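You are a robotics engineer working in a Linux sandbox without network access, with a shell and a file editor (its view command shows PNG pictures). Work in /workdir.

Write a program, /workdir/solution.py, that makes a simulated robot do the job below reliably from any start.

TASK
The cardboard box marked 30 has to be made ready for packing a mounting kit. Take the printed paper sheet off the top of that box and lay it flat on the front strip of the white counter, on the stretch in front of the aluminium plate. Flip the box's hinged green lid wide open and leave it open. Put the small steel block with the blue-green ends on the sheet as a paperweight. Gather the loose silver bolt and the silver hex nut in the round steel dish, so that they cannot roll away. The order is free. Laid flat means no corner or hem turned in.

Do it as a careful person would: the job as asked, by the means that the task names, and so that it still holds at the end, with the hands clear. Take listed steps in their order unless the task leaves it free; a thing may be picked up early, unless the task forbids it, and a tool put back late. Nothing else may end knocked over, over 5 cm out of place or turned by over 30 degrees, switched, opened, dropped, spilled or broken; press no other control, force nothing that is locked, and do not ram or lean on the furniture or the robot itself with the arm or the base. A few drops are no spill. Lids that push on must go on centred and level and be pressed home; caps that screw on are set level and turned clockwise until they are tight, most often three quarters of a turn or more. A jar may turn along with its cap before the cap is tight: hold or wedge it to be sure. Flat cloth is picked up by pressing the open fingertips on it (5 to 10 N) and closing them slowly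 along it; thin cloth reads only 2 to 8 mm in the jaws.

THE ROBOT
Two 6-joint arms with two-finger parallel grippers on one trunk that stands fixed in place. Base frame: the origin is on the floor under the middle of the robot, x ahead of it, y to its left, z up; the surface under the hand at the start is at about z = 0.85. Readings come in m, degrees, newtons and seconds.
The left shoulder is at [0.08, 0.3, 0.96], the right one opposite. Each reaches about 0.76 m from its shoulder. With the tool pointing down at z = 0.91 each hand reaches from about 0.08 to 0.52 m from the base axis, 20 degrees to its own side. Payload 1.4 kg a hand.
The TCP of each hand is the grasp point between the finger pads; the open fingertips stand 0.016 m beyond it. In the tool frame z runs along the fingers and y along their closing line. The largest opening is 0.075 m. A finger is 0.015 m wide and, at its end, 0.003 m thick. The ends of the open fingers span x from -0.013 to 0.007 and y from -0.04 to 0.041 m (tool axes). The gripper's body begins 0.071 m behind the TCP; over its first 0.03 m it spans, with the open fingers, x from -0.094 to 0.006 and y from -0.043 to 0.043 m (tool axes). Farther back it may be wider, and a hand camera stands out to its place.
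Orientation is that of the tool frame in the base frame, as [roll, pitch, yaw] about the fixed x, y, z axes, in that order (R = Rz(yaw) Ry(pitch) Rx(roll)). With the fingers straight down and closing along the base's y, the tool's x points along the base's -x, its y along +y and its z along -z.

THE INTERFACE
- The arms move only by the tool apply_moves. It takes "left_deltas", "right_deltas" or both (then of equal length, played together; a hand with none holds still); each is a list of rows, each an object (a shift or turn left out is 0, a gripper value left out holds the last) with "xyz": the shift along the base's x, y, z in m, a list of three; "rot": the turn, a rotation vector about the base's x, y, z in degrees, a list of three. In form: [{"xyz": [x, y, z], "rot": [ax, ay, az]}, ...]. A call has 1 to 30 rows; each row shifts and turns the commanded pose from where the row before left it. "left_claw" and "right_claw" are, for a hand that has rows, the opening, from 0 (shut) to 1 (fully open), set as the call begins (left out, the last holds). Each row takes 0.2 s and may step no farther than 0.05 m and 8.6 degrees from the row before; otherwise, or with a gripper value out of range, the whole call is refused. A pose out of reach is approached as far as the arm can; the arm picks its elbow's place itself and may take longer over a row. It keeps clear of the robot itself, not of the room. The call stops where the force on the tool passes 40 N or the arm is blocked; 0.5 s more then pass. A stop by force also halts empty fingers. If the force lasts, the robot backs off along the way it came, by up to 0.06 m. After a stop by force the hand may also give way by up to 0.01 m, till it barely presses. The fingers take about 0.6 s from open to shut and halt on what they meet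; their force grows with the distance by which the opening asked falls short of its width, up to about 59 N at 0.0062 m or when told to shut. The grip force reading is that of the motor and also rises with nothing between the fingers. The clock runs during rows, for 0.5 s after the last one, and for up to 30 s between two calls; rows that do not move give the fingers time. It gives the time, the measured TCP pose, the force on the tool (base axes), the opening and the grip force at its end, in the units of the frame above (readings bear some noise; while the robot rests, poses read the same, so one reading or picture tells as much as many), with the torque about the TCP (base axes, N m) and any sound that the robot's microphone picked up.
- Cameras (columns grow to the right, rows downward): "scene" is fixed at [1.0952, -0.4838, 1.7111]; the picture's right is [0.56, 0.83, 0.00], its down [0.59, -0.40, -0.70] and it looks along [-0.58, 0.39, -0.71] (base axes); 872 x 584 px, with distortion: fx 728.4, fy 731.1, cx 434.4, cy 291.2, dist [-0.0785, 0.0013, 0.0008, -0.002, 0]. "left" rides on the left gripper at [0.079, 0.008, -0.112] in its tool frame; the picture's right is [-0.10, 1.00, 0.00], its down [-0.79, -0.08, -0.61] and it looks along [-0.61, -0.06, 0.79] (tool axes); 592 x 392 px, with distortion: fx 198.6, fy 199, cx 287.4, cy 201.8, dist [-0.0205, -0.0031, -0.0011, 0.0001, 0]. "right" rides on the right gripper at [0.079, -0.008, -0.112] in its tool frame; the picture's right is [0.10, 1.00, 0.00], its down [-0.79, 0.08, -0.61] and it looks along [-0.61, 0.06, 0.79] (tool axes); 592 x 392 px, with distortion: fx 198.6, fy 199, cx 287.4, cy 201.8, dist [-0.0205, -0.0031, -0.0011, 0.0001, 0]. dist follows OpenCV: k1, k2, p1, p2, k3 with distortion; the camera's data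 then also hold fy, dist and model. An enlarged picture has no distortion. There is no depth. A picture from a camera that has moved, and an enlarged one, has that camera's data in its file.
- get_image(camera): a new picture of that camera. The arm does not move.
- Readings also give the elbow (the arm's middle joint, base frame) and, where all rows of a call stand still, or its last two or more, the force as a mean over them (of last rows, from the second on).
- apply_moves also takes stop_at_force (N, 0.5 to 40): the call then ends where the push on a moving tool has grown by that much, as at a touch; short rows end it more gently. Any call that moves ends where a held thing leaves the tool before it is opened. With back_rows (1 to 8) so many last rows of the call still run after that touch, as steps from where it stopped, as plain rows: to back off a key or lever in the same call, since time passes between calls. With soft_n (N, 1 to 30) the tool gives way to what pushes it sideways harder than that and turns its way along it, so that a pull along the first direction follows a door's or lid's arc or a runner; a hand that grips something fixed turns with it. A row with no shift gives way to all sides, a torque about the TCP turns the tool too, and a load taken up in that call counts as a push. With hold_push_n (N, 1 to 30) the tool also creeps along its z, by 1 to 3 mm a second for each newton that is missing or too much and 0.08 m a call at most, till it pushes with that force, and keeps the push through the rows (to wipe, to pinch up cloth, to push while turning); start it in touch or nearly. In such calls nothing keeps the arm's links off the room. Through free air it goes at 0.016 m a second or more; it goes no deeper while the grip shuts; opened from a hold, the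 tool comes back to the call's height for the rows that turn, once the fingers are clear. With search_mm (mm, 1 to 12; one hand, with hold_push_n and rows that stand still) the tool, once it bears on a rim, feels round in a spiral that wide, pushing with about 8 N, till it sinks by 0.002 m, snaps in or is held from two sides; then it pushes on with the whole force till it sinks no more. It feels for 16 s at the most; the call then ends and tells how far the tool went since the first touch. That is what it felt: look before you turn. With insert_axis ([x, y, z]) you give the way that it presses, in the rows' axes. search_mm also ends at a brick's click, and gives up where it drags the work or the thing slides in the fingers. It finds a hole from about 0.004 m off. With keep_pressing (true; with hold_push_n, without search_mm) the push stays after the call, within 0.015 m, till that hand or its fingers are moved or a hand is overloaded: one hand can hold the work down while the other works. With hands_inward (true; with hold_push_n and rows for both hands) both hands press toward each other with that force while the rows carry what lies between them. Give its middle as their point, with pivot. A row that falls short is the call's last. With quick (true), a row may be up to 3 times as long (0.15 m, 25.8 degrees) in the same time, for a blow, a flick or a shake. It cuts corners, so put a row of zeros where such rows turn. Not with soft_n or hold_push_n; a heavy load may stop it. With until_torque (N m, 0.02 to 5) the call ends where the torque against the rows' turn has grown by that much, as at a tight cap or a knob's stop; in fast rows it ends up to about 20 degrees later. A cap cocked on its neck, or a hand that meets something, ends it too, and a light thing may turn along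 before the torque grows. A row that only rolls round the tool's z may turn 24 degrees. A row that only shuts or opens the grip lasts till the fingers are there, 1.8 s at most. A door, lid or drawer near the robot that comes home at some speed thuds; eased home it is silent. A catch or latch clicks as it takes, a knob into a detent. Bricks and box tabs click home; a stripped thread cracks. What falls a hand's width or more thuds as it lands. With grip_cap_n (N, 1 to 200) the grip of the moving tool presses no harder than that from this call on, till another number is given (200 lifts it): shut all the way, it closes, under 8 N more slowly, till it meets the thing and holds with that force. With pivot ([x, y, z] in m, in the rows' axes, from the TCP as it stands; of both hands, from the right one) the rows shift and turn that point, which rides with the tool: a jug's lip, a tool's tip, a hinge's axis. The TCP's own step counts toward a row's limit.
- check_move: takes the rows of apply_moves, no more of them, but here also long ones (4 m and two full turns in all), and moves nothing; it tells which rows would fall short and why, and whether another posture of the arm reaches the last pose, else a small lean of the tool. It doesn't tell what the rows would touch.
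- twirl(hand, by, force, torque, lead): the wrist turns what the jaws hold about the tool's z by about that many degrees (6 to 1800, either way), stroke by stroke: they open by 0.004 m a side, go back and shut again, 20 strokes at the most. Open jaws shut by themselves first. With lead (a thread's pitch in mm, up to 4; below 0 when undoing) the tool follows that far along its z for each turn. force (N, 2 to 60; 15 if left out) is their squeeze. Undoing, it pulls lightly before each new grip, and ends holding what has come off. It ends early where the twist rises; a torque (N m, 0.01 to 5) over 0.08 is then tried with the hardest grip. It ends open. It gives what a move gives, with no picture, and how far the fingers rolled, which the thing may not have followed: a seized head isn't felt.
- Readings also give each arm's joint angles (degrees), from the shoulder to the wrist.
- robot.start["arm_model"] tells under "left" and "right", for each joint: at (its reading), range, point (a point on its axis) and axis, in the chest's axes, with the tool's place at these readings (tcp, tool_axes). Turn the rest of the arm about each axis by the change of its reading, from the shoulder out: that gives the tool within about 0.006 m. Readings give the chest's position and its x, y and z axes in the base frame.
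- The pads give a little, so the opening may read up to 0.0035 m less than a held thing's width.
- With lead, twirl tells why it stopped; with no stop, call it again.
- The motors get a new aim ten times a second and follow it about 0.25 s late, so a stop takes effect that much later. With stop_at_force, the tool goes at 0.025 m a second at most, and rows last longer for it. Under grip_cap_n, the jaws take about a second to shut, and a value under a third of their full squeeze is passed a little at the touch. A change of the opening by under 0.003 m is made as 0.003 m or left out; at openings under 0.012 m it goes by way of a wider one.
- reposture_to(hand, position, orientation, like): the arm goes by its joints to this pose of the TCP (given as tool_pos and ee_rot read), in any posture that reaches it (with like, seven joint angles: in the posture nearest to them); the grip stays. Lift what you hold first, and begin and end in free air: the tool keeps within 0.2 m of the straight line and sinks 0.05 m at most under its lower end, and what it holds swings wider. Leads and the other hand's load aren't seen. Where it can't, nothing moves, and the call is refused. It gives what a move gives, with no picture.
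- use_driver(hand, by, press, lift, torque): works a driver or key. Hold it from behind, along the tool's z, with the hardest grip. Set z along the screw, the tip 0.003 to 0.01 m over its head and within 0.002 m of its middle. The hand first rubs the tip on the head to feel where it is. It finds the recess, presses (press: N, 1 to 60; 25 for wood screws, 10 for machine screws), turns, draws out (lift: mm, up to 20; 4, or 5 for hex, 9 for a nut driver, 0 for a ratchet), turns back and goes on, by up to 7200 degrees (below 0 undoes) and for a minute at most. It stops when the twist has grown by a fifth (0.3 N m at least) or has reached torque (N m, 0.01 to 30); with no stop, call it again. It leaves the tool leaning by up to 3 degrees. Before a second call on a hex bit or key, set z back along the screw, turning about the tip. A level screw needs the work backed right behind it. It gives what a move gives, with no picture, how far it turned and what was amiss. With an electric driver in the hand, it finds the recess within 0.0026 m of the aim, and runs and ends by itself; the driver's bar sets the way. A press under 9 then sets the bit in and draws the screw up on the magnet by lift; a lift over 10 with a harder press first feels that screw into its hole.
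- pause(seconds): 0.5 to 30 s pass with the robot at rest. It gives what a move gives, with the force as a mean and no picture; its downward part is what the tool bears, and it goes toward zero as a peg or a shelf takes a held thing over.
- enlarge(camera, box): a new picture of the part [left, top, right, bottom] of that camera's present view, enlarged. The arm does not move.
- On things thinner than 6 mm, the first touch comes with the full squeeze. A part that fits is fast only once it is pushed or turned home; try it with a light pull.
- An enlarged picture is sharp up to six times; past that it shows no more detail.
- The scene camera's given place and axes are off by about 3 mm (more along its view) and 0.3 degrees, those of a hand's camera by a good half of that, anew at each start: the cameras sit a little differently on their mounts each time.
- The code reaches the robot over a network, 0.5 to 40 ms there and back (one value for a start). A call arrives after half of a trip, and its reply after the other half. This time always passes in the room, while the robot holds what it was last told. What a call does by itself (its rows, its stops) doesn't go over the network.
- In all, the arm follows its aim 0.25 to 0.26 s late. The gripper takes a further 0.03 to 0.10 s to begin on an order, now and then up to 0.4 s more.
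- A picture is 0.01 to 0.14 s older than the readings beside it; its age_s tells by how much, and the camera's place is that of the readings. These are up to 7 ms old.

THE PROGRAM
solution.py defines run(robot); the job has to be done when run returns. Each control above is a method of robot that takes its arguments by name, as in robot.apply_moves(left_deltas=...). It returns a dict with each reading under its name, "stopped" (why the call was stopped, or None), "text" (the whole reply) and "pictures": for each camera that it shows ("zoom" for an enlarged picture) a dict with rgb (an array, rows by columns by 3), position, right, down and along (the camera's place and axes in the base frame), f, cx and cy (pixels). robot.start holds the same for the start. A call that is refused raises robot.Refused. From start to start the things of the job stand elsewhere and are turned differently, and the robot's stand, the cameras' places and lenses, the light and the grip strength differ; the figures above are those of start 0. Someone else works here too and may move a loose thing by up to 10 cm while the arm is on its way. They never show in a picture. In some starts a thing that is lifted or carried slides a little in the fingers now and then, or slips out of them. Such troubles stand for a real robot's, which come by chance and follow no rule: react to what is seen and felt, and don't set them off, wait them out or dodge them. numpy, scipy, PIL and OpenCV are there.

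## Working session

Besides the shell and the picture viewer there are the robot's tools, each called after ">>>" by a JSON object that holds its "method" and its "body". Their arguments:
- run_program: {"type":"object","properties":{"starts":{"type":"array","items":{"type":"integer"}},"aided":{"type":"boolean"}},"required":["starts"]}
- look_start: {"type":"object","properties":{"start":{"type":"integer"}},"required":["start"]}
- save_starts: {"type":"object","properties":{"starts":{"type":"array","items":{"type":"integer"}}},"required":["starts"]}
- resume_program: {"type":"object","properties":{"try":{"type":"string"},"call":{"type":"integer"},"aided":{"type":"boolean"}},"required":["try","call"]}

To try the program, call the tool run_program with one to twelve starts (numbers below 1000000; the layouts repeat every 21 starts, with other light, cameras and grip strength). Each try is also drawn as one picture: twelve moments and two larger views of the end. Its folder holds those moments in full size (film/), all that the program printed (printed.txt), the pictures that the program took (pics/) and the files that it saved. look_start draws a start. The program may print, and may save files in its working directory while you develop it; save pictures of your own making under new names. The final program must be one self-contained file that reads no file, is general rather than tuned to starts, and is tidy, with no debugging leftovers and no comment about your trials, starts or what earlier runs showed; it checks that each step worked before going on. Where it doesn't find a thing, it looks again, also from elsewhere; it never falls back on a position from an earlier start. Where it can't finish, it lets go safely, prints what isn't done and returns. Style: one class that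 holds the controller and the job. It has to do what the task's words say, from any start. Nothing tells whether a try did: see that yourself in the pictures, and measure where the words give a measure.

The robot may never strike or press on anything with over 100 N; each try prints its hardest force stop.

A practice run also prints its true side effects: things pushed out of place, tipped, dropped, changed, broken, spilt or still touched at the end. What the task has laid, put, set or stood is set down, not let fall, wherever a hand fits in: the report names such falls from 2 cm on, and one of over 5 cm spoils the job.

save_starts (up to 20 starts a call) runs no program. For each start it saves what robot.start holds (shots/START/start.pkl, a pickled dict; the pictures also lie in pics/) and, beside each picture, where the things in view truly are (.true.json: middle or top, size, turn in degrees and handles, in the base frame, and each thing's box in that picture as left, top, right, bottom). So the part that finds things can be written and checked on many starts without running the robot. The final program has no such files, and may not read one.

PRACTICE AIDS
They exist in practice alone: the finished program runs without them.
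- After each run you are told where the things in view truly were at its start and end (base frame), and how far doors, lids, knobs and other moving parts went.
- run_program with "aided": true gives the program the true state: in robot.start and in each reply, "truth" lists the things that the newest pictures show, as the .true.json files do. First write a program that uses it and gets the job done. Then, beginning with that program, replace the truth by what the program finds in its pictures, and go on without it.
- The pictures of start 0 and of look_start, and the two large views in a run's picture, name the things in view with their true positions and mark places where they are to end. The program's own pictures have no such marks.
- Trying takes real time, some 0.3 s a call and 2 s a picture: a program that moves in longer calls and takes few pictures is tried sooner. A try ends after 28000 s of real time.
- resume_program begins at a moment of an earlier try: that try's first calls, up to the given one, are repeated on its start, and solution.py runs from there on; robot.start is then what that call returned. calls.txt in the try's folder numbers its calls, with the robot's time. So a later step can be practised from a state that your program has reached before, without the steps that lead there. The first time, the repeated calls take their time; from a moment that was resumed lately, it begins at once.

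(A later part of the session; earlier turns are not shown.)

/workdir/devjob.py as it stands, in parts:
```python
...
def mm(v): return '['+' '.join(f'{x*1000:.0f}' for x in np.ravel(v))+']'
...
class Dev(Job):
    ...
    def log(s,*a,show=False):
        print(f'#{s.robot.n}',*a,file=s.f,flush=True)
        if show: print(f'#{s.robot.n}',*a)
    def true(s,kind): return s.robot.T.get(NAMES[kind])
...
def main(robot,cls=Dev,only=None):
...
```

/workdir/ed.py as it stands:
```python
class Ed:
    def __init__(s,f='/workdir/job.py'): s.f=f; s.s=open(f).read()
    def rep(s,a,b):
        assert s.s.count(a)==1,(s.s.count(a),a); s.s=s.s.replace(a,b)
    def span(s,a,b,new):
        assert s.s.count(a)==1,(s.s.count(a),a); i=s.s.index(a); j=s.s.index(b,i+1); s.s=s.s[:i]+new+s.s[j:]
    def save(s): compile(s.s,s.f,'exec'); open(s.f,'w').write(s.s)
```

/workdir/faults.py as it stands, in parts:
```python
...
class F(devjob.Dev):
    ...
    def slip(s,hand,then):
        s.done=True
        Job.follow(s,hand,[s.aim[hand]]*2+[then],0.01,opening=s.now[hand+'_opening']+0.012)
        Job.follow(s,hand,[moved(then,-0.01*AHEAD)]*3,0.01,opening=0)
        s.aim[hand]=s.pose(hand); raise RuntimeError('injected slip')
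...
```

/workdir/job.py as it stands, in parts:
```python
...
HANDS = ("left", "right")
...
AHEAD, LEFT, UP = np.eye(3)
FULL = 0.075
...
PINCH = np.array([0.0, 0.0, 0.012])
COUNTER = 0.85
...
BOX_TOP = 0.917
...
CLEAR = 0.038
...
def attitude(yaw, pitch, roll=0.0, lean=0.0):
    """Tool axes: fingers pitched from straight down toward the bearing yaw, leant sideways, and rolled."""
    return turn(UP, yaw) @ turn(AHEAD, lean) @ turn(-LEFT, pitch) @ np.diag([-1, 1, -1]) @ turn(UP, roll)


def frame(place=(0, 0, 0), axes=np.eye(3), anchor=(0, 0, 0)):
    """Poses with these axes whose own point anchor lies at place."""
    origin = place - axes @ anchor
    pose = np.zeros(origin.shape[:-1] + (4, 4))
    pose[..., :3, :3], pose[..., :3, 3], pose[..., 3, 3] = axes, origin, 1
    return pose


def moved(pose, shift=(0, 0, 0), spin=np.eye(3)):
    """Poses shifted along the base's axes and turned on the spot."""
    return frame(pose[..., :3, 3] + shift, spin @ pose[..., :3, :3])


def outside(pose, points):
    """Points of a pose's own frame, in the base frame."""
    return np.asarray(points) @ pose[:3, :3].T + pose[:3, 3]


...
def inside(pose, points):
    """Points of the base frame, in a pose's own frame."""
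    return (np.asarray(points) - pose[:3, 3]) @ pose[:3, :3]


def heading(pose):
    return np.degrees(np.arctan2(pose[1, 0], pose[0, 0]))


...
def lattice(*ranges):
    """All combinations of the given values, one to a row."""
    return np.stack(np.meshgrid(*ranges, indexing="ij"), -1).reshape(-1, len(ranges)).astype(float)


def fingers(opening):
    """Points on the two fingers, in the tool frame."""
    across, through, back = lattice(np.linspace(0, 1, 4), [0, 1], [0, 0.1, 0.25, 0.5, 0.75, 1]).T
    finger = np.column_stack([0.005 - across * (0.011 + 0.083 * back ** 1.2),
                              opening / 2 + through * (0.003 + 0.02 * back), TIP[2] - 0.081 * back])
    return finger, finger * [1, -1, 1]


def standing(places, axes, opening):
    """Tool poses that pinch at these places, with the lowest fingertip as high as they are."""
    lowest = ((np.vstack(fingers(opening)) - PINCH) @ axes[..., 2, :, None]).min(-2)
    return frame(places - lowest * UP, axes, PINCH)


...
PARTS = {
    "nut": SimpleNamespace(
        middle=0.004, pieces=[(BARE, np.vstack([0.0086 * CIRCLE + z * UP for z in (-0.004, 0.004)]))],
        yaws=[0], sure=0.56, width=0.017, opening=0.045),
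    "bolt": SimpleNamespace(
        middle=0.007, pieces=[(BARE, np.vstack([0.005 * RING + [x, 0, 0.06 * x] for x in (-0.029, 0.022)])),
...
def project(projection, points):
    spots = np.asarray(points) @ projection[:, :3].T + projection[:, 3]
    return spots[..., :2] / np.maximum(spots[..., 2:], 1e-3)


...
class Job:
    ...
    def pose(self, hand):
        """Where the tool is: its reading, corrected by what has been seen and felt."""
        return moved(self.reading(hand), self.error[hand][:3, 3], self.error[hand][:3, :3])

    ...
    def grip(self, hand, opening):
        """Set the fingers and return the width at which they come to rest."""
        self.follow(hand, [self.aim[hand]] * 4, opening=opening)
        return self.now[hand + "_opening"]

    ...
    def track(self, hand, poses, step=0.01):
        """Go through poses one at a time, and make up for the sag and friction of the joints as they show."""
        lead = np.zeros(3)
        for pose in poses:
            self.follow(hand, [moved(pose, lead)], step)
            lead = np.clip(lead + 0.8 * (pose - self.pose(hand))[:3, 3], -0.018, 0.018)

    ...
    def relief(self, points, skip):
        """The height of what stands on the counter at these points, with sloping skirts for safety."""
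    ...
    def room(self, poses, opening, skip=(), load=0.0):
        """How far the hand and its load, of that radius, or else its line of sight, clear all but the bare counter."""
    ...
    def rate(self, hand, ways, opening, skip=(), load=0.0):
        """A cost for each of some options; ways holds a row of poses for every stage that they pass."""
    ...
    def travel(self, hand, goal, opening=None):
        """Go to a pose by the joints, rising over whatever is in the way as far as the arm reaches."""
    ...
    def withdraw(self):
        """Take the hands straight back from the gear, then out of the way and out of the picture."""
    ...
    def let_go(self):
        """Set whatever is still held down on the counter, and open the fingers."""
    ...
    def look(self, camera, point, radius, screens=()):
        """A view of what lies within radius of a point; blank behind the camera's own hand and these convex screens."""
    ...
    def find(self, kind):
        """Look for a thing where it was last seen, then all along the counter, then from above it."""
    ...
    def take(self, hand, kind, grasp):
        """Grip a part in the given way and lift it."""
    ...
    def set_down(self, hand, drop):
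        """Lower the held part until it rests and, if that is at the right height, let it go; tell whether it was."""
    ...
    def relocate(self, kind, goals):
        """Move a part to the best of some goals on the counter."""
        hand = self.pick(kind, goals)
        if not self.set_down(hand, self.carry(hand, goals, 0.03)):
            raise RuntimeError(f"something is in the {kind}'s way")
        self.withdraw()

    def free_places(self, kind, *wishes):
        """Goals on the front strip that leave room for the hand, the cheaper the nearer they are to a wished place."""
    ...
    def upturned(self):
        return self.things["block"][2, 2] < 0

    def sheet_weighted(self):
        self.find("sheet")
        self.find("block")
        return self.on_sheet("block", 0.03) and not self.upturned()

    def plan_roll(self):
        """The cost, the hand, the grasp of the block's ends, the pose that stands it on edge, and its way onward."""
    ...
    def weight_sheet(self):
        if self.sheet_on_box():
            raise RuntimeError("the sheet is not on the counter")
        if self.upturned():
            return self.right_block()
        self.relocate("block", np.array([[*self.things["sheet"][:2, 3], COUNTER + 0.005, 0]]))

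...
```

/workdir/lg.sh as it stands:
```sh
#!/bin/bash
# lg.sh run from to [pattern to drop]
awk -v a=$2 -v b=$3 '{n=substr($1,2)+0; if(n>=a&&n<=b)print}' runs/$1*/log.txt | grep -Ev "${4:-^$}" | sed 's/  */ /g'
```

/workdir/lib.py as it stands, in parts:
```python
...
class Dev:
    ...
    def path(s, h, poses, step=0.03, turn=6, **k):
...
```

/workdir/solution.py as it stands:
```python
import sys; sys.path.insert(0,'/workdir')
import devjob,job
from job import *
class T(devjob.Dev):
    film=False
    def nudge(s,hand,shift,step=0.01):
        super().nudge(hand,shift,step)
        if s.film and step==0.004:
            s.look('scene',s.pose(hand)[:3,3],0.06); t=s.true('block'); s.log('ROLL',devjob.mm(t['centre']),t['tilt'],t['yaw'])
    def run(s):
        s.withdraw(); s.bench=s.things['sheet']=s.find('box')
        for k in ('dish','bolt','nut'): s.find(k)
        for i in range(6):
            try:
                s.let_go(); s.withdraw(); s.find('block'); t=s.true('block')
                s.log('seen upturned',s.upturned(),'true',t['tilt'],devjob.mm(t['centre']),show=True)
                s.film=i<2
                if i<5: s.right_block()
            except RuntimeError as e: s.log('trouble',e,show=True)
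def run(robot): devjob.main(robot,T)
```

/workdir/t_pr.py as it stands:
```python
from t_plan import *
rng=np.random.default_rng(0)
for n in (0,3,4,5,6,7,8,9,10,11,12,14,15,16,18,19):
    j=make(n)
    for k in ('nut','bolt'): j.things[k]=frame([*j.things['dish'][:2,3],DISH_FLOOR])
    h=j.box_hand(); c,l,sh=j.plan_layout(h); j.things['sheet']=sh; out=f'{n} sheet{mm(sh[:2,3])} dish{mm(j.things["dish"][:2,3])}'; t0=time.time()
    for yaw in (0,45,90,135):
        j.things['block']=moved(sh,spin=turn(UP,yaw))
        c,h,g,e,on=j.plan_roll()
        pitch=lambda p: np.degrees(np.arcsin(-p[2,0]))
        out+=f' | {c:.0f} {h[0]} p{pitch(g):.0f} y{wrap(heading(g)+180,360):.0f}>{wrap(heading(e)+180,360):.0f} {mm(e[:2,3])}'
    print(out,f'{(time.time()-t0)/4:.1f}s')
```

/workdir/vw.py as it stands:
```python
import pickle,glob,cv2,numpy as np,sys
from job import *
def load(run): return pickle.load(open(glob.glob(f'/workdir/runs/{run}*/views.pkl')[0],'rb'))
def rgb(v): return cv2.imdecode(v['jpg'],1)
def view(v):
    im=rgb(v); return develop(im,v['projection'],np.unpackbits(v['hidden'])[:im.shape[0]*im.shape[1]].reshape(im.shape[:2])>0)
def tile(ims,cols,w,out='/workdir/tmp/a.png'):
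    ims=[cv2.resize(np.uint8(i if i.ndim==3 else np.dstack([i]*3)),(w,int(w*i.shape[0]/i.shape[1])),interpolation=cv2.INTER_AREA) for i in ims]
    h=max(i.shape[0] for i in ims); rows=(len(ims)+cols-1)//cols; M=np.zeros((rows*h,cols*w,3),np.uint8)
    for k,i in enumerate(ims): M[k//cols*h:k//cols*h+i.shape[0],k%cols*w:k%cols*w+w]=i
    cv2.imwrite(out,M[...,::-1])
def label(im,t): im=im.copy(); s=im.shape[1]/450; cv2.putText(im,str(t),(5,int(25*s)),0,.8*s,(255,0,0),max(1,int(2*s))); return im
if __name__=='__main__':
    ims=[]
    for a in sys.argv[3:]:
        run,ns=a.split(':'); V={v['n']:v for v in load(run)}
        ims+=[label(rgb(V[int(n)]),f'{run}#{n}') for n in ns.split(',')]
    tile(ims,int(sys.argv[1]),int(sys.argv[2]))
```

View /workdir/tmp/a.png

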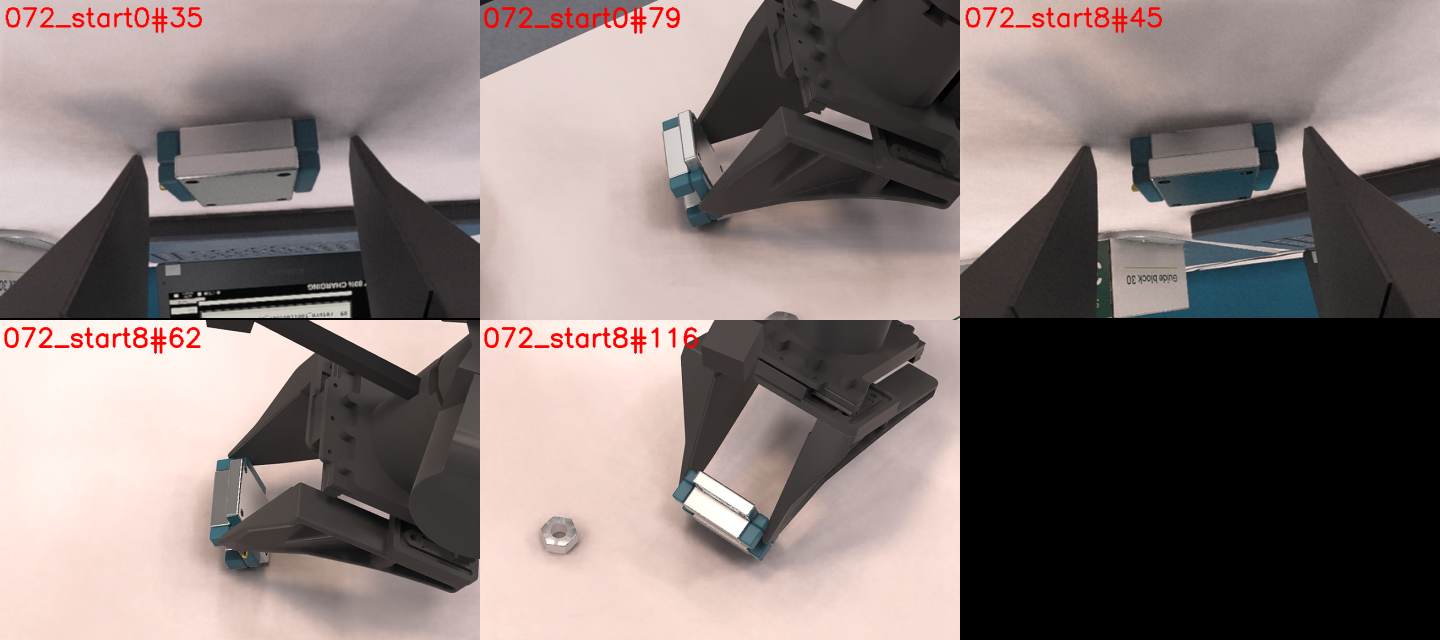

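```bash
cd /workdir && cat > tmp/e2.py <<'E'
from ed import Ed
e=Ed()
e.span('''    def plan_roll(self):''','''    def weight_sheet(''','''    def plan_swing(self):
        """The cost, the hand, a grasp of the block's ends and the pose beside the sheet that stands it on its edge."""
        block, plans = self.things["block"], []
        wishes = outside(self.bench, lattice([-0.22], np.arange(-0.34, 0.3, 0.09), [0]))[:, :2]
        goals = np.vstack([self.free_places("block", wish)[:4] for wish in wishes])
        ways = np.linspace(block[:3, 3], goals[:, :3], 20)
        goals[:, 3] += 300 * np.all(np.abs(inside(self.things["sheet"], goals[:, :3])) < [0.1, 0.13, 0.02], 1)
        goals[:, 3] += 1000 * self.relief(ways, ["block"]).max(0)
        index, yaw = lattice(range(len(goals)), range(0, 360, 20)).astype(int).T
        for hand in HANDS:
            for before, after, cost in SWINGS:
                grasps = standing(block[:3, 3], attitude(heading(block) + np.array([-90, 90]), before), FULL)
                takes = self.rate(hand, [grasps, moved(grasps, 0.07 * UP)], FULL, ["block"])
                drops = standing(goals[index, :3] + 0.018 * UP, attitude(yaw, after), FULL)
                costs = self.rate(hand, [drops, moved(drops, 0.05 * UP)], 0.06, ["block"], 0.025) + goals[index, 3]
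                plans.append((cost + takes.min() + costs.min(), hand, grasps[takes.argmin()], drops[costs.argmin()]))
        return min(plans, key=lambda plan: plan[0])

    def right_block(self):
        """Swing the upturned block round its rails and set it on its edge, from which it tips on to its feet."""
        cost, hand, grasp, drop = self.plan_swing()
        if cost == np.inf:
            return self.relocate("block", self.free_places("block", [0.4, self.things["block"][1, 3]]))
        self.take(hand, "block", grasp)
        self.travel(hand, moved(drop, 0.025 * UP))
        self.set_down(hand, drop)

''')
e.rep('''AWKWARD = 75
''','''AWKWARD = 75
SWINGS = ((42, -43, 0), (-33, 52, 0))
''')
e.save()
E
PYTHONPATH=. python3 tmp/e2.py && sed -i 's/c,h,g,e,on=j.plan_roll()/c,h,g,e=j.plan_swing()/' t_pr.py && python3 t_pr.py; ./lg.sh 059_start157 244 256 | cut -c1-140;  ./lg.sh 049_start126 218 227 | cut -c1-140
```

```text
0 sheet[425 25] dish[351 -146] | 0 l p42 y-97>80 [426 253] | 0 l p42 y-52>80 [426 253] | 0 l p42 y-7>80 [426 253] | 71 l p42 y38>80 [426 253] 0.5s
3 sheet[425 15] dish[355 -207] | 0 l p42 y-90>80 [426 163] | 0 l p42 y-45>80 [426 163] | 0 l p42 y0>80 [426 163] | 2 l p-33 y-135>0 [416 155] 0.5s
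4 sheet[475 125] dish[411 -57] | 0 l p42 y-90>100 [474 263] | 0 l p42 y-45>100 [474 263] | 0 l p42 y0>100 [474 263] | 71 l p42 y45>100 [474 263] 0.5s
5 sheet[485 165] dish[409 -150] | 0 l p42 y-90>80 [476 43] | 0 l p42 y-45>80 [476 43] | 0 l p42 y0>80 [476 43] | 0 l p42 y45>80 [476 43] 0.5s
6 sheet[455 55] dish[337 -105] | 0 l p42 y-90>80 [426 253] | 0 l p42 y-45>80 [426 253] | 0 l p42 y0>80 [426 253] | 58 l p42 y45>80 [426 253] 0.5s
7 sheet[425 15] dish[352 -192] | 0 l p42 y-90>80 [426 163] | 0 l p42 y-45>80 [426 163] | 0 l p42 y0>80 [426 163] | 3 l p-33 y-135>0 [416 155] 0.5s
8 sheet[475 -135] dish[420 -460] | 0 r p42 y90>100 [474 -257] | 0 l p42 y-45>80 [476 13] | 0 r p42 y0>100 [474 -257] | 0 r p42 y45>100 [474 -257] 0.5s
9 sheet[475 -135] dish[463 -477] | 0 r p42 y90>100 [474 -257] | 0 l p42 y-45>80 [476 13] | 0 r p42 y0>100 [474 -257] | 0 r p42 y45>100 [474 -257] 0.5s
10 sheet[475 125] dish[407 -50] | 0 l p42 y-90>100 [474 263] | 0 l p42 y-45>100 [474 263] | 0 l p42 y0>100 [474 263] | 26 l p42 y45>100 [474 263] 0.5s
11 sheet[475 115] dish[445 -226] | 0 l p42 y-90>80 [476 -7] | 0 l p42 y-45>80 [476 -7] | 0 l p42 y0>80 [476 -7] | 0 l p42 y45>80 [476 -7] 0.5s
12 sheet[475 65] dish[419 -280] | 0 l p42 y-90>80 [476 -57] | 0 l p42 y-45>80 [476 -57] | 0 l p42 y0>80 [476 -57] | 0 l p42 y45>80 [476 -57] 0.5s
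14 sheet[425 15] dish[467 -303] | 0 l p42 y-90>80 [426 163] | 0 l p42 y-45>80 [426 163] | 0 l p42 y0>80 [426 163] | 0 r p42 y45>120 [421 -108] 0.5s
15 sheet[425 15] dish[383 -310] | 0 l p42 y-90>80 [426 163] | 0 l p42 y-45>80 [426 163] | 0 l p42 y0>80 [426 163] | 0 r p42 y45>120 [421 -108] 0.5s
16 sheet[475 65] dish[458 -279] | 0 l p42 y-90>80 [476 -57] | 0 l p42 y-45>80 [476 -57] | 0 l p42 y0>80 [476 -57] | 0 l p42 y45>80 [476 -57] 0.5s
18 sheet[475 65] dish[425 -202] | 0 l p42 y-90>80 [476 213] | 0 l p42 y-45>80 [476 213] | 0 l p42 y0>80 [476 213] | 0 l p42 y45>80 [476 213] 0.5s
19 sheet[425 25] dish[453 -151] | 0 l p42 y-90>80 [426 253] | 0 l p42 y-45>80 [426 253] | 0 l p42 y0>80 [426 253] | 0 l p42 y45>80 [426 253] 0.5s
#244 touch l aim [483 122 862] at 482.6 120.2 869.1 rot [-0.2 -0.3 0.7] op 49.6 F [0 1 3]
#245 relax l aim [483 120 869] at 481.9 119.8 869.8 rot [-0.1 -0.1 0.7] op 49.6 F [-2 2 0]
#246 grip l aim [483 120 869] at 482.1 119.8 869.8 rot [-0.1 -0.1 0.7] op 49.6 F [0 1 1]
#247 grip l aim [483 120 869] at 482.2 119.8 870.0 rot [-0.1 -0.2 0.7] op 50.3 F [1 0 0]
#248 grip l aim [483 120 869] at 482.2 120.0 869.9 rot [-0.1 -0.2 0.7] op 53.4 F [2 0 0]
#249 grip l aim [483 120 869] at 482.0 119.8 869.9 rot [-0.1 -0.2 0.7] op 61.5 F [1 0 0]
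#250 set_down l aim [483 120 919] at 477.3 121.6 907.7 rot [0.5 1.4 0.7] op 61.5 F [ 0 1 -4]
#251 withdraw l aim [483 120 949] at 478.9 121.5 938.3 rot [0.4 1.3 0.7] op 61.5 F [ 4 -2 -2]
#252 withdraw l aim [483 120 979] at 478.9 122.0 968.8 rot [0.4 1.3 0.7] op 61.5 F [ 4 -2 0]
#253 travel l aim [270 360 1030] at 270.4 359.5 1031.1 rot [-0.3 -0.1 0. ] op 61.5 F [ 4 -2 3]
#254 glimpse scene sheet 0.11 0.57 [480 119 851] -2; 0.28 [517 145 918] -2 | true ('[480 122 850]', None)
#255 glimpse scene block 0.03 0.38 [498 98 855] 36 | true ('[496 100 860]', -146.0)
#256 glimpse scene block 0.19 0.26 [494 94 850] 36; 0.20 [488 162 850] 104 | true ('[496 100 860]', -146.0)
#218 relax l aim [422 23 871] at 420.8 21.8 871.6 rot [-0.9 0.1 0.6] op 46.3 F [0 2 1]
#219 grip l aim [422 23 871] at 421.7 20.5 871.8 rot [-0.9 -0.3 0.6] op 58.2 F [ 1 -1 0]
#220 set_down l aim [422 23 921] at 419.0 22.8 911.0 rot [-0.3 0.9 0.5] op 58.2 F [ 0 0 -2]
#221 withdraw l aim [422 23 951] at 420.3 22.0 946.6 rot [-0.5 0.3 0.5] op 58.2 F [-5 4 -3]
#222 withdraw l aim [420 22 972] at 419.9 22.3 972.2 rot [0. 0. 0.] op 58.2 F [ 6 -3 2]
#224 travel l aim [270 360 1030] at 269.1 359.0 1028.0 rot [0.1 0.1 0.4] op 58.2 F [ 2 -1 2]
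#225 glimpse scene sheet 0.11 0.64 [418 26 851] -7; 0.26 [467 -1 918] -6 | true ('[419 25 850]', None)
#226 glimpse scene block 0.03 0.54 [430 17 855] 68; 0.32 [447 53 855] 64 | true ('[425 20 860]', -115.0)
#226 STEP weight_sheet True t=287 real=552
#227 glimpse scene dish 0.11 0.66 [350 -145 892] 0 | true ('[351 -146 871]', -12.0)
#227 STEP bolt True t=287 real=554
```

```bash
cd /workdir && cat > tmp/e3.py <<'E'
from ed import Ed
e=Ed()
e.rep('''        lifts = np.clip(CLEAR - self.room(path, self.opening[hand], held, load), 0, 0.1)
''','''        dips = path[[0, -1], 2, 3].min() - path[:, 2, 3]
        lifts = np.clip(np.maximum(dips, CLEAR - self.room(path, self.opening[hand], held, load)), 0, 0.1)
''')
e.rep('''            self.track(hand, moved(self.pose(hand), np.outer([0.005, 0.005, 0.006], UP)))
''','''            rise = 0.002 if self.upturned() else 0.005
            self.track(hand, moved(self.pose(hand), np.outer([rise, rise, rise + 0.001], UP)))
''')
e.save()
E
PYTHONPATH=. python3 tmp/e3.py; grep -h "glimpse scene box" runs/059_start157/log.txt runs/049_start126/log.txt runs/066_start145/log.txt | cut -c1-110; cat > tmp/roll_test.py <<'E'
import sys,os; sys.path.insert(0,'/workdir')
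import devjob,job
from job import *
BENCH={157:(.695,.145),126:(.645,.045),145:(.645,.045)}
TRIALS=6
class T(devjob.Dev):
    back=False
    def take(s,hand,kind,grasp):
        s.pitch=np.degrees(np.arcsin(-grasp[2,0])); super().take(hand,kind,grasp)
        s.log('took',hand,'pitch %.0f'%s.pitch,'op',s.now[hand+'_opening'],show=True)
    def set_down(s,hand,drop):
        s.look('scene',s.pose(hand)[:3,3],0.06); t=s.true('block'); s.log('held at',t['tilt'],devjob.mm(t['centre']),show=True)
        if s.back:
            yaws=s.random.permutation(np.arange(0,360,15)); place=[*outside(drop,PINCH)[:2],COUNTER+.003]
            drops=standing(np.array(place),attitude(yaws,s.pitch),0.047)
            drop=drops[np.argmin(s.rate(hand,[drops,moved(drops,.05*UP)],.06,['block']))]
            s.travel(hand,moved(drop,.04*UP))
        return super().set_down(hand,drop)
    def run(s):
        s.withdraw(); s.bench=s.things['box']=frame([*BENCH[int(os.getcwd().split('start')[-1])],BOX_TOP])
        s.things['sheet']=moved(s.bench,[-.22,-.02,-.066]); s.find('sheet'); s.find('dish'); s.things['block']=s.things['sheet']
        for i in range(TRIALS+4):
            try:
                s.let_go(); s.withdraw(); done=s.sheet_weighted(); t=s.true('block')
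                s.log('seen upturned',s.upturned(),'true',t['tilt'],devjob.mm(t['centre']),show=True)
                if done: break
                s.back=i<TRIALS and s.upturned(); s.weight_sheet()
            except RuntimeError as e: s.log('trouble',e,show=True)
def run(robot): devjob.main(robot,T)
E
cp tmp/roll_test.py solution.py
```

```text
#7 glimpse scene box 0.19 0.89 [694 141 917] 0; 0.24 [723 169 917] 2 | true None
#8 glimpse scene box 0.015 0.89 [694 142 917] 0; 0.14 [692 135 917] -85 | true None
#184 glimpse scene box 0.11 0.80 [694 141 917] 0; 0.14 [689 104 917] 174 | true ('[695 146 886]', -90.0)
#7 glimpse scene box 0.19 0.88 [643 47 917] 1; 0.23 [680 25 917] -180 | true None
#8 glimpse scene box 0.015 0.87 [643 47 917] 1; 0.07 [648 38 917] -97 | true None
#158 glimpse scene box 0.11 0.84 [643 47 917] 0; 0.26 [726 134 917] 92 | true ('[645 45 886]', -90.0)
#7 glimpse scene box 0.19 0.88 [645 39 917] 0; 0.24 [674 54 917] -2 | true None
#8 glimpse scene box 0.015 0.88 [646 40 917] 0; 0.15 [646 32 917] -90 | true None
#179 glimpse scene box 0.11 0.75 [646 39 917] -0; 0.14 [640 3 917] 174 | true ('[645 46 886]', -90.0)
```

>>> {"method": "resume_program", "body": {"try": "059_start157", "call": 253, "aided": true}}

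```text
start 157: the program ran to its end; ended at 1090 s after 487 calls; force stops 1, the hardest at 40 N; side effects: none; picture: runs/073_start157/film.png
truly, at the start (base frame, m): printed paper sheet middle [0.695, 0.145, 0.918], its own corners [[0.641, 0.228, 0.918], [0.642, 0.063, 0.92], [0.749, 0.063, 0.918], [0.748, 0.228, 0.919]], 100% lying open; counter front strip top [0.455, 0.17, 0.85], turned -90.0 degrees; white cardboard box lid middle [0.691, 0.145, 0.916], turned to -0.0 degrees (shut 0.0, open 165.0); small sample block middle [0.531, 0.505, 0.859], turned -89.0 degrees; bolt middle [0.59, -0.051, 0.859], turned -47.0 degrees; parts dish top [0.407, -0.05, 0.864], turned -70.0 degrees; nut middle [0.497, 0.126, 0.854], turned -106.0 degrees; steel parts dish middle [0.407, -0.05, 0.871], turned -70.0 degrees; grey laptop network plug middle [0.645, -0.427, 0.862], turned 1.0 degrees; grey laptop ctrl key middle [0.672, -0.462, 0.873], slid to -0.0 (shut 0.0, open 0.002); dark laptop right key middle [0.721, 0.338, 0.868], slid to -0.0 (shut 0.0, open 0.002); dark laptop down key middle [0.72, 0.356, 0.868], slid to -0.0 (shut 0.0, open 0.002); dark laptop up key middle [0.72, 0.374, 0.868], slid to -0.0 (shut 0.0, open 0.002); grey laptop fn key middle [0.672, -0.482, 0.873], slid to -0.0 (shut 0.0, open 0.002); dark laptop left key middle [0.719, 0.392, 0.868], slid to -0.0 (shut 0.0, open 0.002); demo flyer middle [0.435, -0.63, 0.85], its own corners [[0.35, -0.727, 0.85], [0.498, -0.742, 0.85], [0.52, -0.533, 0.85], [0.372, -0.518, 0.85]], 100% lying open
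truly, at the end (base frame, m): printed paper sheet middle [0.476, 0.133, 0.85], its own corners [[0.416, 0.21, 0.85], [0.43, 0.046, 0.852], [0.537, 0.055, 0.85], [0.522, 0.22, 0.851]], 100% lying open; counter front strip top [0.455, 0.17, 0.85], turned -90.0 degrees; white cardboard box lid middle [0.819, 0.147, 0.935], turned to 165.0 degrees (shut 0.0, open 165.0); small sample block middle [0.474, 0.137, 0.86], turned -6.0 degrees; bolt middle [0.428, -0.034, 0.873], turned -38.0 degrees; parts dish top [0.407, -0.05, 0.864], turned -70.0 degrees; nut middle [0.385, -0.053, 0.868], turned -134.0 degrees; demo flyer middle [0.435, -0.63, 0.85], its own corners [[0.35, -0.727, 0.85], [0.498, -0.742, 0.85], [0.52, -0.533, 0.85], [0.372, -0.518, 0.85]], 100% lying open; steel parts dish middle [0.407, -0.05, 0.871], turned -70.0 degrees; grey laptop network plug middle [0.645, -0.427, 0.862], turned 1.0 degrees; grey laptop ctrl key middle [0.672, -0.462, 0.873], slid to -0.0 (shut 0.0, open 0.002)
truly, parts that move: white cardboard box lid turns from 0 (shut) to 165 (open) degrees: -0 at the start, -0 to 165 on the way, 165 at the end; grey laptop ctrl key slides from 0 (shut) to 2 (open) mm: -0 at the start, -0 to -0 on the way, -0 at the end; dark laptop right key slides from 0 (shut) to 2 (open) mm: -0 at the start, -0 to -0 on the way, -0 at the end; dark laptop down key slides from 0 (shut) to 2 (open) mm: -0 at the start, -0 to -0 on the way, -0 at the end; dark laptop up key slides from 0 (shut) to 2 (open) mm: -0 at the start, -0 to -0 on the way, -0 at the end; grey laptop fn key slides from 0 (shut) to 2 (open) mm: -0 at the start, -0 to -0 on the way, -0 at the end; dark laptop left key slides from 0 (shut) to 2 (open) mm: -0 at the start, -0 to -0 on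 the way, -0 at the end; grey laptop shift key slides from 0 (shut) to 2 (open) mm: -0 at the start, -0 to -0 on the way, -0 at the end
#22 seen upturned True true 180 [496 100 860]
#40 took left pitch 42 op 0.05
#42 trouble the left hand was stopped (stopped in row 8 (left hand): the held thing left the tool; the commanded pose is now the measured one)
#81 seen upturned True true 180 [475 218 859]
#97 took left pitch 42 op 0.0496
#98 trouble the left hand was stopped (stopped in row 10 (left hand): the held thing left the tool; the commanded pose is now the measured one)
#136 seen upturned True true 180 [455 214 859]
#152 took left pitch 42 op 0.0496
#154 trouble the left hand was stopped (stopped in row 21 (left hand): the held thing left the tool; the commanded pose is now the measured one)
#197 trouble the left hand was stopped (out of reach)
#239 seen upturned True true 180 [453 224 859]
#255 took left pitch 42 op 0.05
#259 held at 100 [464 253 904]
#314 seen upturned True true 180 [475 266 859]
#329 took left pitch -33 op 0.05
#331 held at 96 [464 255 909]
#360 seen upturned True true 180 [473 255 859]
#376 took left pitch 42 op 0.0493
#379 held at 101 [466 257 890]
#398 seen upturned False true 0 [468 286 859]
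#431 took left pitch 10 op 0.0462
#433 held at 1 [472 117 867]
#440 trouble something is in the block's way
#486 seen upturned False true 0 [474 137 860]
```

```bash
cd /workdir && ./lg.sh 073 23 62 | cut -c1-135 | grep -v "#2[6-9] \|#5[0-9] "; ./lg.sh 073 255 275 | cut -c1-135;  ./lg.sh 073 431 445 | cut -c1-135; python3 vw.py 3 480 073:259,331,379
```

```text
#23 travel l aim [488 109 935] at 483.6 113.7 937.3 rot [-0.1 0.5 0.6] op 75.1 F [-4 2 -1]
#24 straddle l aim [488 109 904] at 489.7 111.6 911.8 rot [-0.3 -0.3 0.6] op 75.1 F [0 0 2]
#25 glimpse left block 0.04 0.61 [491 106 850] 32 | true ('[496 100 860]', -146.0)
#30 touch l aim [487 113 857] at 488.2 114.5 864.0 rot [-0.5 -0.4 -0. ] op 75.1 F [-3 0 2]
#31 touch l aim [487 113 853] at 489.3 113.8 862.4 rot [-0.6 -0.6 -0.1] op 75.1 F [ 0 -1 2]
#32 touch l aim [487 113 849] at 491.5 112.5 862.1 rot [-0.9 -1.2 -0.1] op 75.1 F [0 0 4]
#33 touch l aim [487 113 845] at 493.0 111.1 862.0 rot [-1.5 -1.8 -0.3] op 75.1 F [ 0 -1 5]
#34 glimpse left block 0.03 0.44 [493 112 850] 28 | true ('[499 100 860]', -142.0)
#35 take l aim [493 111 867] at 493.4 111.4 866.1 rot [-0.3 -0. -0. ] op 75.1 F [ 3 -1 -2]
#36 take l aim [493 111 868] at 493.4 111.4 866.0 rot [-0.3 -0. -0. ] op 75.1 F [ 2 -1 -1]
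#37 take l aim [492 111 870] at 493.1 111.4 866.5 rot [-0.3 -0. -0. ] op 75.1 F [ 2 -1 -1]
#38 grip l aim [492 111 870] at 490.9 111.9 865.5 rot [-0.1 0.6 -0.2] op 57.1 F [ 0 -1 -2]
#39 grip l aim [492 111 870] at 490.8 112.0 865.6 rot [-0.1 0.6 -0.1] op 50.0 F [ 0 -1 0]
#40 take l aim [492 111 910] at 483.8 113.1 896.5 rot [ 0.4 2.3 -0.2] op 50.0 F [ 0 -1 -4]
#40 took left pitch 42 op 0.05
#42 travel l aim [470 250 914] at 470.5 249.6 914.0 rot [0. 0. 0.] op 0.0 F [0 1 0]
#42 trouble the left hand was stopped (stopped in row 8 (left hand): the held thing left the tool; the commanded pose is now the measur
#43 grip l aim [470 250 914] at 470.4 249.1 913.9 rot [-0. -0.1 -0.1] op 0.0 F [ 0 -1 0]
#44 grip l aim [470 250 914] at 470.4 249.1 913.9 rot [-0. -0.1 -0.1] op 0.0 F [ 1 -1 1]
#45 grip l aim [470 250 914] at 470.4 248.9 914.3 rot [-0. -0.1 -0.1] op 4.1 F [-1 0 -1]
#46 grip l aim [470 250 914] at 470.4 248.9 914.3 rot [-0. -0.1 -0.1] op 11.9 F [-1 0 0]
#47 withdraw l aim [470 250 944] at 467.7 248.4 936.7 rot [-0.2 0.9 -0.1] op 11.9 F [-3 -1 -3]
#48 withdraw l aim [470 250 974] at 469.9 248.7 967.6 rot [-0.3 1.1 -0.1] op 11.9 F [-4 -2 -3]
#49 travel l aim [270 360 1030] at 272.2 359.2 1031.5 rot [-0.3 -0.3 -0.2] op 11.9 F [ 2 -1 2]
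#60 withdraw r aim [433 -26 1040] at 431.1 -26.4 1041.0 rot [ 0.1 -0.2 0. ] op 75.1 F [-3 -3 -3]
#61 travel r aim [270 -360 1030] at 273.0 -362.0 1030.9 rot [-0.1 -0.5 -0.1] op 75.1 F [2 0 1]
#62 travel l aim [500 45 980] at 494.5 47.3 979.9 rot [0.6 0.6 0.4] op 11.9 F [-7 6 -4]
#255 take l aim [450 222 911] at 443.6 221.9 897.8 rot [-0. 1.4 0.1] op 50.0 F [-5 0 -4]
#255 took left pitch 42 op 0.05
#258 travel l aim [474 263 909] at 468.2 262.1 903.7 rot [ 1.2 -0. -0.8] op 50.0 F [-3 -2 0]
#259 held at 100 [464 253 904]
#262 travel l aim [475 263 908] at 469.5 264.4 899.0 rot [0.5 1.1 0.6] op 49.6 F [ 2 2 -1]
#263 set_down l aim [475 263 891] at 470.5 263.9 887.3 rot [0.5 0.2 0.5] op 49.6 F [ 2 1 -1]
#264 set_down l aim [479 262 890] at 471.5 263.0 887.2 rot [0.5 0.2 0.4] op 49.6 F [-5 1 -1]
#265 set_down l aim [481 262 886] at 473.8 262.8 882.7 rot [0.5 0.4 0.3] op 49.6 F [-5 -1 -1]
#266 touch l aim [481 262 882] at 477.2 263.2 880.9 rot [ 0.6 -0.4 0.2] op 49.6 F [0 1 0]
#267 touch l aim [481 262 878] at 477.9 263.1 879.4 rot [ 0.6 -0.5 0.3] op 49.6 F [-1 1 1]
#268 touch l aim [481 262 874] at 478.1 263.1 874.4 rot [ 0.6 -0.4 0.2] op 49.6 F [0 0 1]
#269 touch l aim [481 262 870] at 478.2 263.2 870.3 rot [ 0.6 -0.4 0.2] op 49.6 F [-1 1 0]
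#270 touch l aim [481 262 866] at 478.4 263.1 868.5 rot [ 0.6 -0.4 0.2] op 49.6 F [0 0 2]
#271 touch l aim [481 262 862] at 478.5 263.0 868.2 rot [ 0.6 -0.4 0.4] op 49.6 F [5 2 5]
#272 touch l aim [481 262 858] at 478.6 262.7 867.3 rot [ 0.5 -0.5 0.4] op 49.6 F [3 2 5]
#273 relax l aim [479 263 867] at 478.4 262.8 867.7 rot [ 0.5 -0.6 0.3] op 49.6 F [4 2 3]
#274 grip l aim [479 263 867] at 478.2 262.7 867.7 rot [ 0.5 -0.7 0.3] op 49.6 F [2 1 1]
#275 grip l aim [479 263 867] at 475.6 262.5 866.1 rot [ 0.4 -0.2 0.1] op 50.3 F [-4 0 1]
#431 take l aim [469 282 937] at 463.8 284.2 925.1 rot [ 0.2 1.5 -0.1] op 46.2 F [-4 -1 -4]
#431 took left pitch 10 op 0.0462
#432 travel l aim [474 117 902] at 470.2 120.3 901.1 rot [ 0.3 0.6 -0.3] op 46.2 F [-5 2 -1]
#433 held at 1 [472 117 867]
#434 set_down l aim [474 117 893] at 472.9 119.3 896.3 rot [-0. -0.2 -0.3] op 46.2 F [ 6 -2 1]
#435 set_down l aim [475 114 887] at 473.8 118.2 892.9 rot [-0. -0.1 -0.3] op 46.2 F [-1 1 1]
#436 set_down l aim [474 113 882] at 474.9 117.6 892.7 rot [-0.1 -0.5 -0.3] op 46.2 F [-2 2 3]
#437 touch l aim [474 113 878] at 477.2 117.4 892.7 rot [-0. -1.1 -0.2] op 46.2 F [4 0 5]
#438 touch l aim [474 113 874] at 478.8 116.8 892.3 rot [-0.2 -1.5 -0.2] op 46.2 F [ 5 -2 8]
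#439 touch l aim [474 113 870] at 478.9 116.8 892.0 rot [-0.2 -1.7 -0.2] op 46.2 F [ 6 -2 9]
#440 set_down l aim [474 113 900] at 473.3 118.8 899.4 rot [ 0.5 -0.1 -0.2] op 46.2 F [-5 3 -2]
#440 trouble something is in the block's way
#441 travel l aim [472 143 897] at 472.2 140.5 893.1 rot [ 0.3 0.2 -0.6] op 46.2 F [ 6 -3 0]
#442 touch l aim [472 143 893] at 472.5 140.4 892.8 rot [ 0.3 0.1 -0.6] op 46.2 F [ 8 -3 2]
#443 touch l aim [472 143 889] at 473.1 140.5 892.7 rot [ 0. -0.7 -0.5] op 46.2 F [ 4 -3 3]
#444 touch l aim [472 143 885] at 475.8 140.4 892.8 rot [-0.1 -1.2 -0.4] op 46.2 F [ 7 -3 4]
#445 relax l aim [476 140 893] at 471.9 141.5 893.5 rot [ 0.3 -0. -0.5] op 46.2 F [-7 3 -3]
```

View /workdir/tmp/a.png

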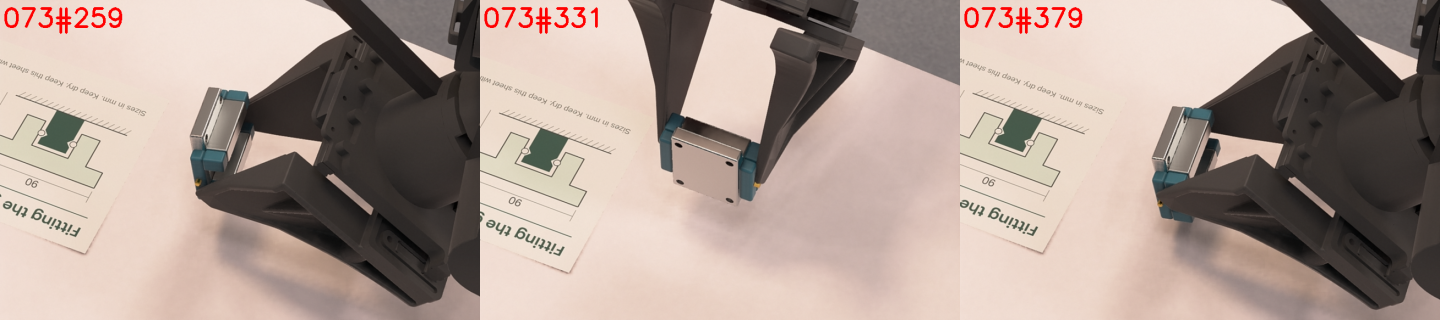

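```bash
cd /workdir && cat > tmp/e4.py <<'E'
from ed import Ed
e=Ed()
e.rep('''            rise = 0.002 if self.upturned() else 0.005
            self.track(hand, moved(self.pose(hand), np.outer([rise, rise, rise + 0.001], UP)))
''','''            self.track(hand, moved(self.pose(hand), np.outer([0.005, 0.005, 0.006], UP)))
''')
e.rep('''            goal = standing(self.things[kind][:3, 3] + axes[2, 1] * axes[:, 1] * [0.009, 0.009, 0], axes, part.opening)
''','''            offset = outside(grasp, PINCH) - planned[:3, 3] + 0.009 * axes[2, 1] * axes[:, 1]
            goal = standing(self.things[kind][:3, 3] + offset * [1, 1, 0], axes, part.opening)
''')
e.rep('''np.all(miss < [0.004 if kind == "nut" else 0.009, 0.006])''','''np.all(miss < [0.004 if kind == "nut" or planned[2, 2] < 0 else 0.009, 0.006])''')
e.rep('''        ground = outside(drop, np.vstack(fingers(PARTS[kind].width)))[:, 2].min()
''','''        ground = COUNTER if kind == "block" else outside(drop, np.vstack(fingers(PARTS[kind].width)))[:, 2].min()
''')
e.rep('''                grasps = standing(block[:3, 3], attitude(heading(block) + np.array([-90, 90]), before), FULL)
''','''                # The fingertips stop at the nearer rail: on the grease nipple in the middle they would slip.
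                axes = attitude(heading(block) + np.array([-90, 90]), before)
                grasps = standing(block[:3, 3] - axes[:, :, 2] * [0.015, 0.015, 0], axes, FULL)
''')
e.rep("goals[index, :3] + 0.018 * UP","goals[index, :3] + 0.028 * UP")
e.rep("SWINGS = ((42, -43, 0), (-33, 52, 0))","SWINGS = ((42, -45, 0), (-33, 55, 0))")
e.save()
E
PYTHONPATH=. python3 tmp/e4.py; ./lg.sh 073 153 215 'grip|withdraw' | cut -c1-150 | grep -v "glimpse scene"; grep -n "40 N\|force" runs/073*/calls.txt | head -3
```

```text
#154 travel l aim [460 253 911] at 460.5 253.1 910.7 rot [0. 0. 0.] op 0.0 F [1 0 0]
#154 trouble the left hand was stopped (stopped in row 21 (left hand): the held thing left the tool; the commanded pose is now the measured one)
#161 travel l aim [270 360 1030] at 272.4 359.5 1031.3 rot [-0.4 -0.1 -0. ] op 11.9 F [ 1 -1 1]
#169 travel r aim [433 -26 980] at 430.3 -29.7 979.1 rot [-0.2 0.5 -0.1] op 75.1 F [-3 -3 -2]
#170 glimpse right block 0.05 | true ('[453 224 859]', 175.0)
#173 travel r aim [270 -360 1030] at 272.0 -359.6 1030.1 rot [-0.3 -0.1 -0.2] op 75.1 F [2 2 2]
#174 travel l aim [500 45 980] at 494.6 47.9 980.9 rot [0.3 0.3 0.1] op 11.9 F [-3 2 -1]
#175 glimpse left block 0.13 0.27 [638 82 850] 176; 0.24 [633 146 850] 88 | true ('[453 224 859]', 175.0)
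#178 travel l aim [270 360 1030] at 267.8 360.9 1027.8 rot [0.2 0.4 0.2] op 11.9 F [ 3 -1 2]
#179 travel r aim [500 -155 980] at 492.4 -158.8 979.1 rot [0.1 1. 0.1] op 75.1 F [-9 -2 -3]
#180 glimpse right block 0.13 | true ('[453 224 859]', 175.0)
#181 travel r aim [500 -355 980] at 497.2 -356.0 974.6 rot [ 0.3 1.3 -0.1] op 75.1 F [4 0 1]
#182 glimpse right block 0.13 0.24 [609 -420 850] 84 | true ('[453 224 859]', 175.0)
#183 glimpse right block 0.015 | true ('[453 224 859]', 175.0)
#186 travel r aim [270 -360 1030] at 269.4 -360.6 1031.5 rot [ 0. -0.2 0.3] op 75.1 F [2 1 2]
#187 travel l aim [500 245 980] at 496.5 247.9 981.2 rot [ 0. 0.2 -0.1] op 11.9 F [-4 2 -4]
#188 glimpse left block 0.13 0.44 [448 222 850] 176; 0.25 [469 167 850] 4; 0.25 [610 316 850] 88 | true ('[453 224 859]', 175.0)
#189 glimpse left block 0.015 0.35 [450 224 850] 176 | true ('[453 224 859]', 175.0)
#190 glimpse left block 0.015 0.29 [457 152 850] 96 | true ('[453 224 859]', 175.0)
#191 glimpse left block 0.015 | true ('[453 224 859]', 175.0)
#192 travel l aim [500 445 980] at 496.6 443.0 980.7 rot [ 0.2 -0.3 0. ] op 11.9 F [-4 -2 -2]
#193 glimpse left block 0.13 0.21 [616 328 850] 152; 0.21 [604 558 850] 96; 0.20 [612 391 850] 96 | true ('[453 224 859]', 175.0)
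#194 glimpse left block 0.015 | true ('[453 224 859]', 175.0)
#195 glimpse left block 0.015 | true ('[453 224 859]', 175.0)
#196 glimpse left block 0.015 | true ('[453 224 859]', 175.0)
#197 travel l aim [490 635 960] at 489.5 634.7 960.2 rot [0. 0. 0.] op 11.9 F [-1 -1 -2]
#197 trouble the left hand was stopped (out of reach)
#200 travel l aim [270 360 1030] at 269.8 361.0 1026.7 rot [-0. 0.4 0. ] op 11.9 F [2 3 3]
#207 travel r aim [433 -26 980] at 427.2 -27.6 976.7 rot [0. 1. 0.1] op 75.1 F [-4 -4 -2]
#208 glimpse right block 0.05 | true ('[453 224 859]', 175.0)
#211 travel r aim [270 -360 1030] at 270.9 -360.9 1030.4 rot [ 0.1 0.2 -0.3] op 75.1 F [3 2 2]
#212 travel l aim [500 45 980] at 496.9 48.2 981.1 rot [ 0.1 -0. 0.1] op 11.9 F [0 2 0]
#213 glimpse left block 0.13 0.26 [638 84 850] 172; 0.24 [632 146 850] 88; 0.21 [418 -29 850] 72 | true ('[453 224 859]', 175.0)
#214 glimpse left block 0.015 | true ('[453 224 859]', 175.0)
```

```bash
cd /workdir && grep -n "trouble\|stopped" runs/073*/log.txt | cut -c1-120; tail -n +250 runs/073*/calls.txt | grep -n -i "stop" | head; awk '/ F \[/{s=$0; sub(/.*F \[/,"",s); sub(/\]/,"",s); split(s,a," "); if(a[1]^2+a[2]^2+a[3]^2>300) print}' runs/073*/log.txt | cut -c1-150; sed -n 449,453p runs/073*/calls.txt | cut -c1-250; cat > t_teal.py <<'E'
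import pickle,vw,numpy as np,cv2
from job import *
V=pickle.load(open('tmp/block_scene.pkl','rb'))
S=[v for v in V if v['tilt']>20]
S=[S[0],S[4],S[-1]]+[v for v in V if v['run']=='059_start157' and v['tilt']<20][:1]+sorted([v for v in V if v['tilt']<20][::12],key=lambda v:0)[:2]
ims=[]
for v in S:
    view=vw.view(v); t=view.tint; m=np.nan_to_num(t[...,1:].min(2)-t[...,0]); m2=np.nan_to_num(t[...,1:].mean(2)-t[...,0])
    c=np.int32(project(v['projection'],np.array(v['truth']['block']['centre']))); k=170
    crop=lambda im: cv2.warpAffine(im,np.float32([[1,0,k-c[0]],[0,1,k-c[1]]]),(2*k,2*k))
    lut=lambda m: cv2.applyColorMap(np.uint8(np.clip(m/0.5,0,1)*255),cv2.COLORMAP_JET)[...,::-1]
    ims.append(np.vstack([crop(vw.rgb(v)),crop(lut(m))]))
vw.tile(ims,6,240)
E
python3 t_teal.py
```

```text
44:#42 trouble the left hand was stopped (stopped in row 8 (left hand): the held thing left the tool; the commanded pose
102:#98 trouble the left hand was stopped (stopped in row 10 (left hand): the held thing left the tool; the commanded po
160:#154 trouble the left hand was stopped (stopped in row 21 (left hand): the held thing left the tool; the commanded p
204:#197 trouble the left hand was stopped (out of reach)
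448:#440 trouble something is in the block's way
449 643.5 s enlarge
450 644.0 s enlarge
451 648.8 s apply_moves
452 649.5 s apply_moves
453 650.2 s apply_moves
```

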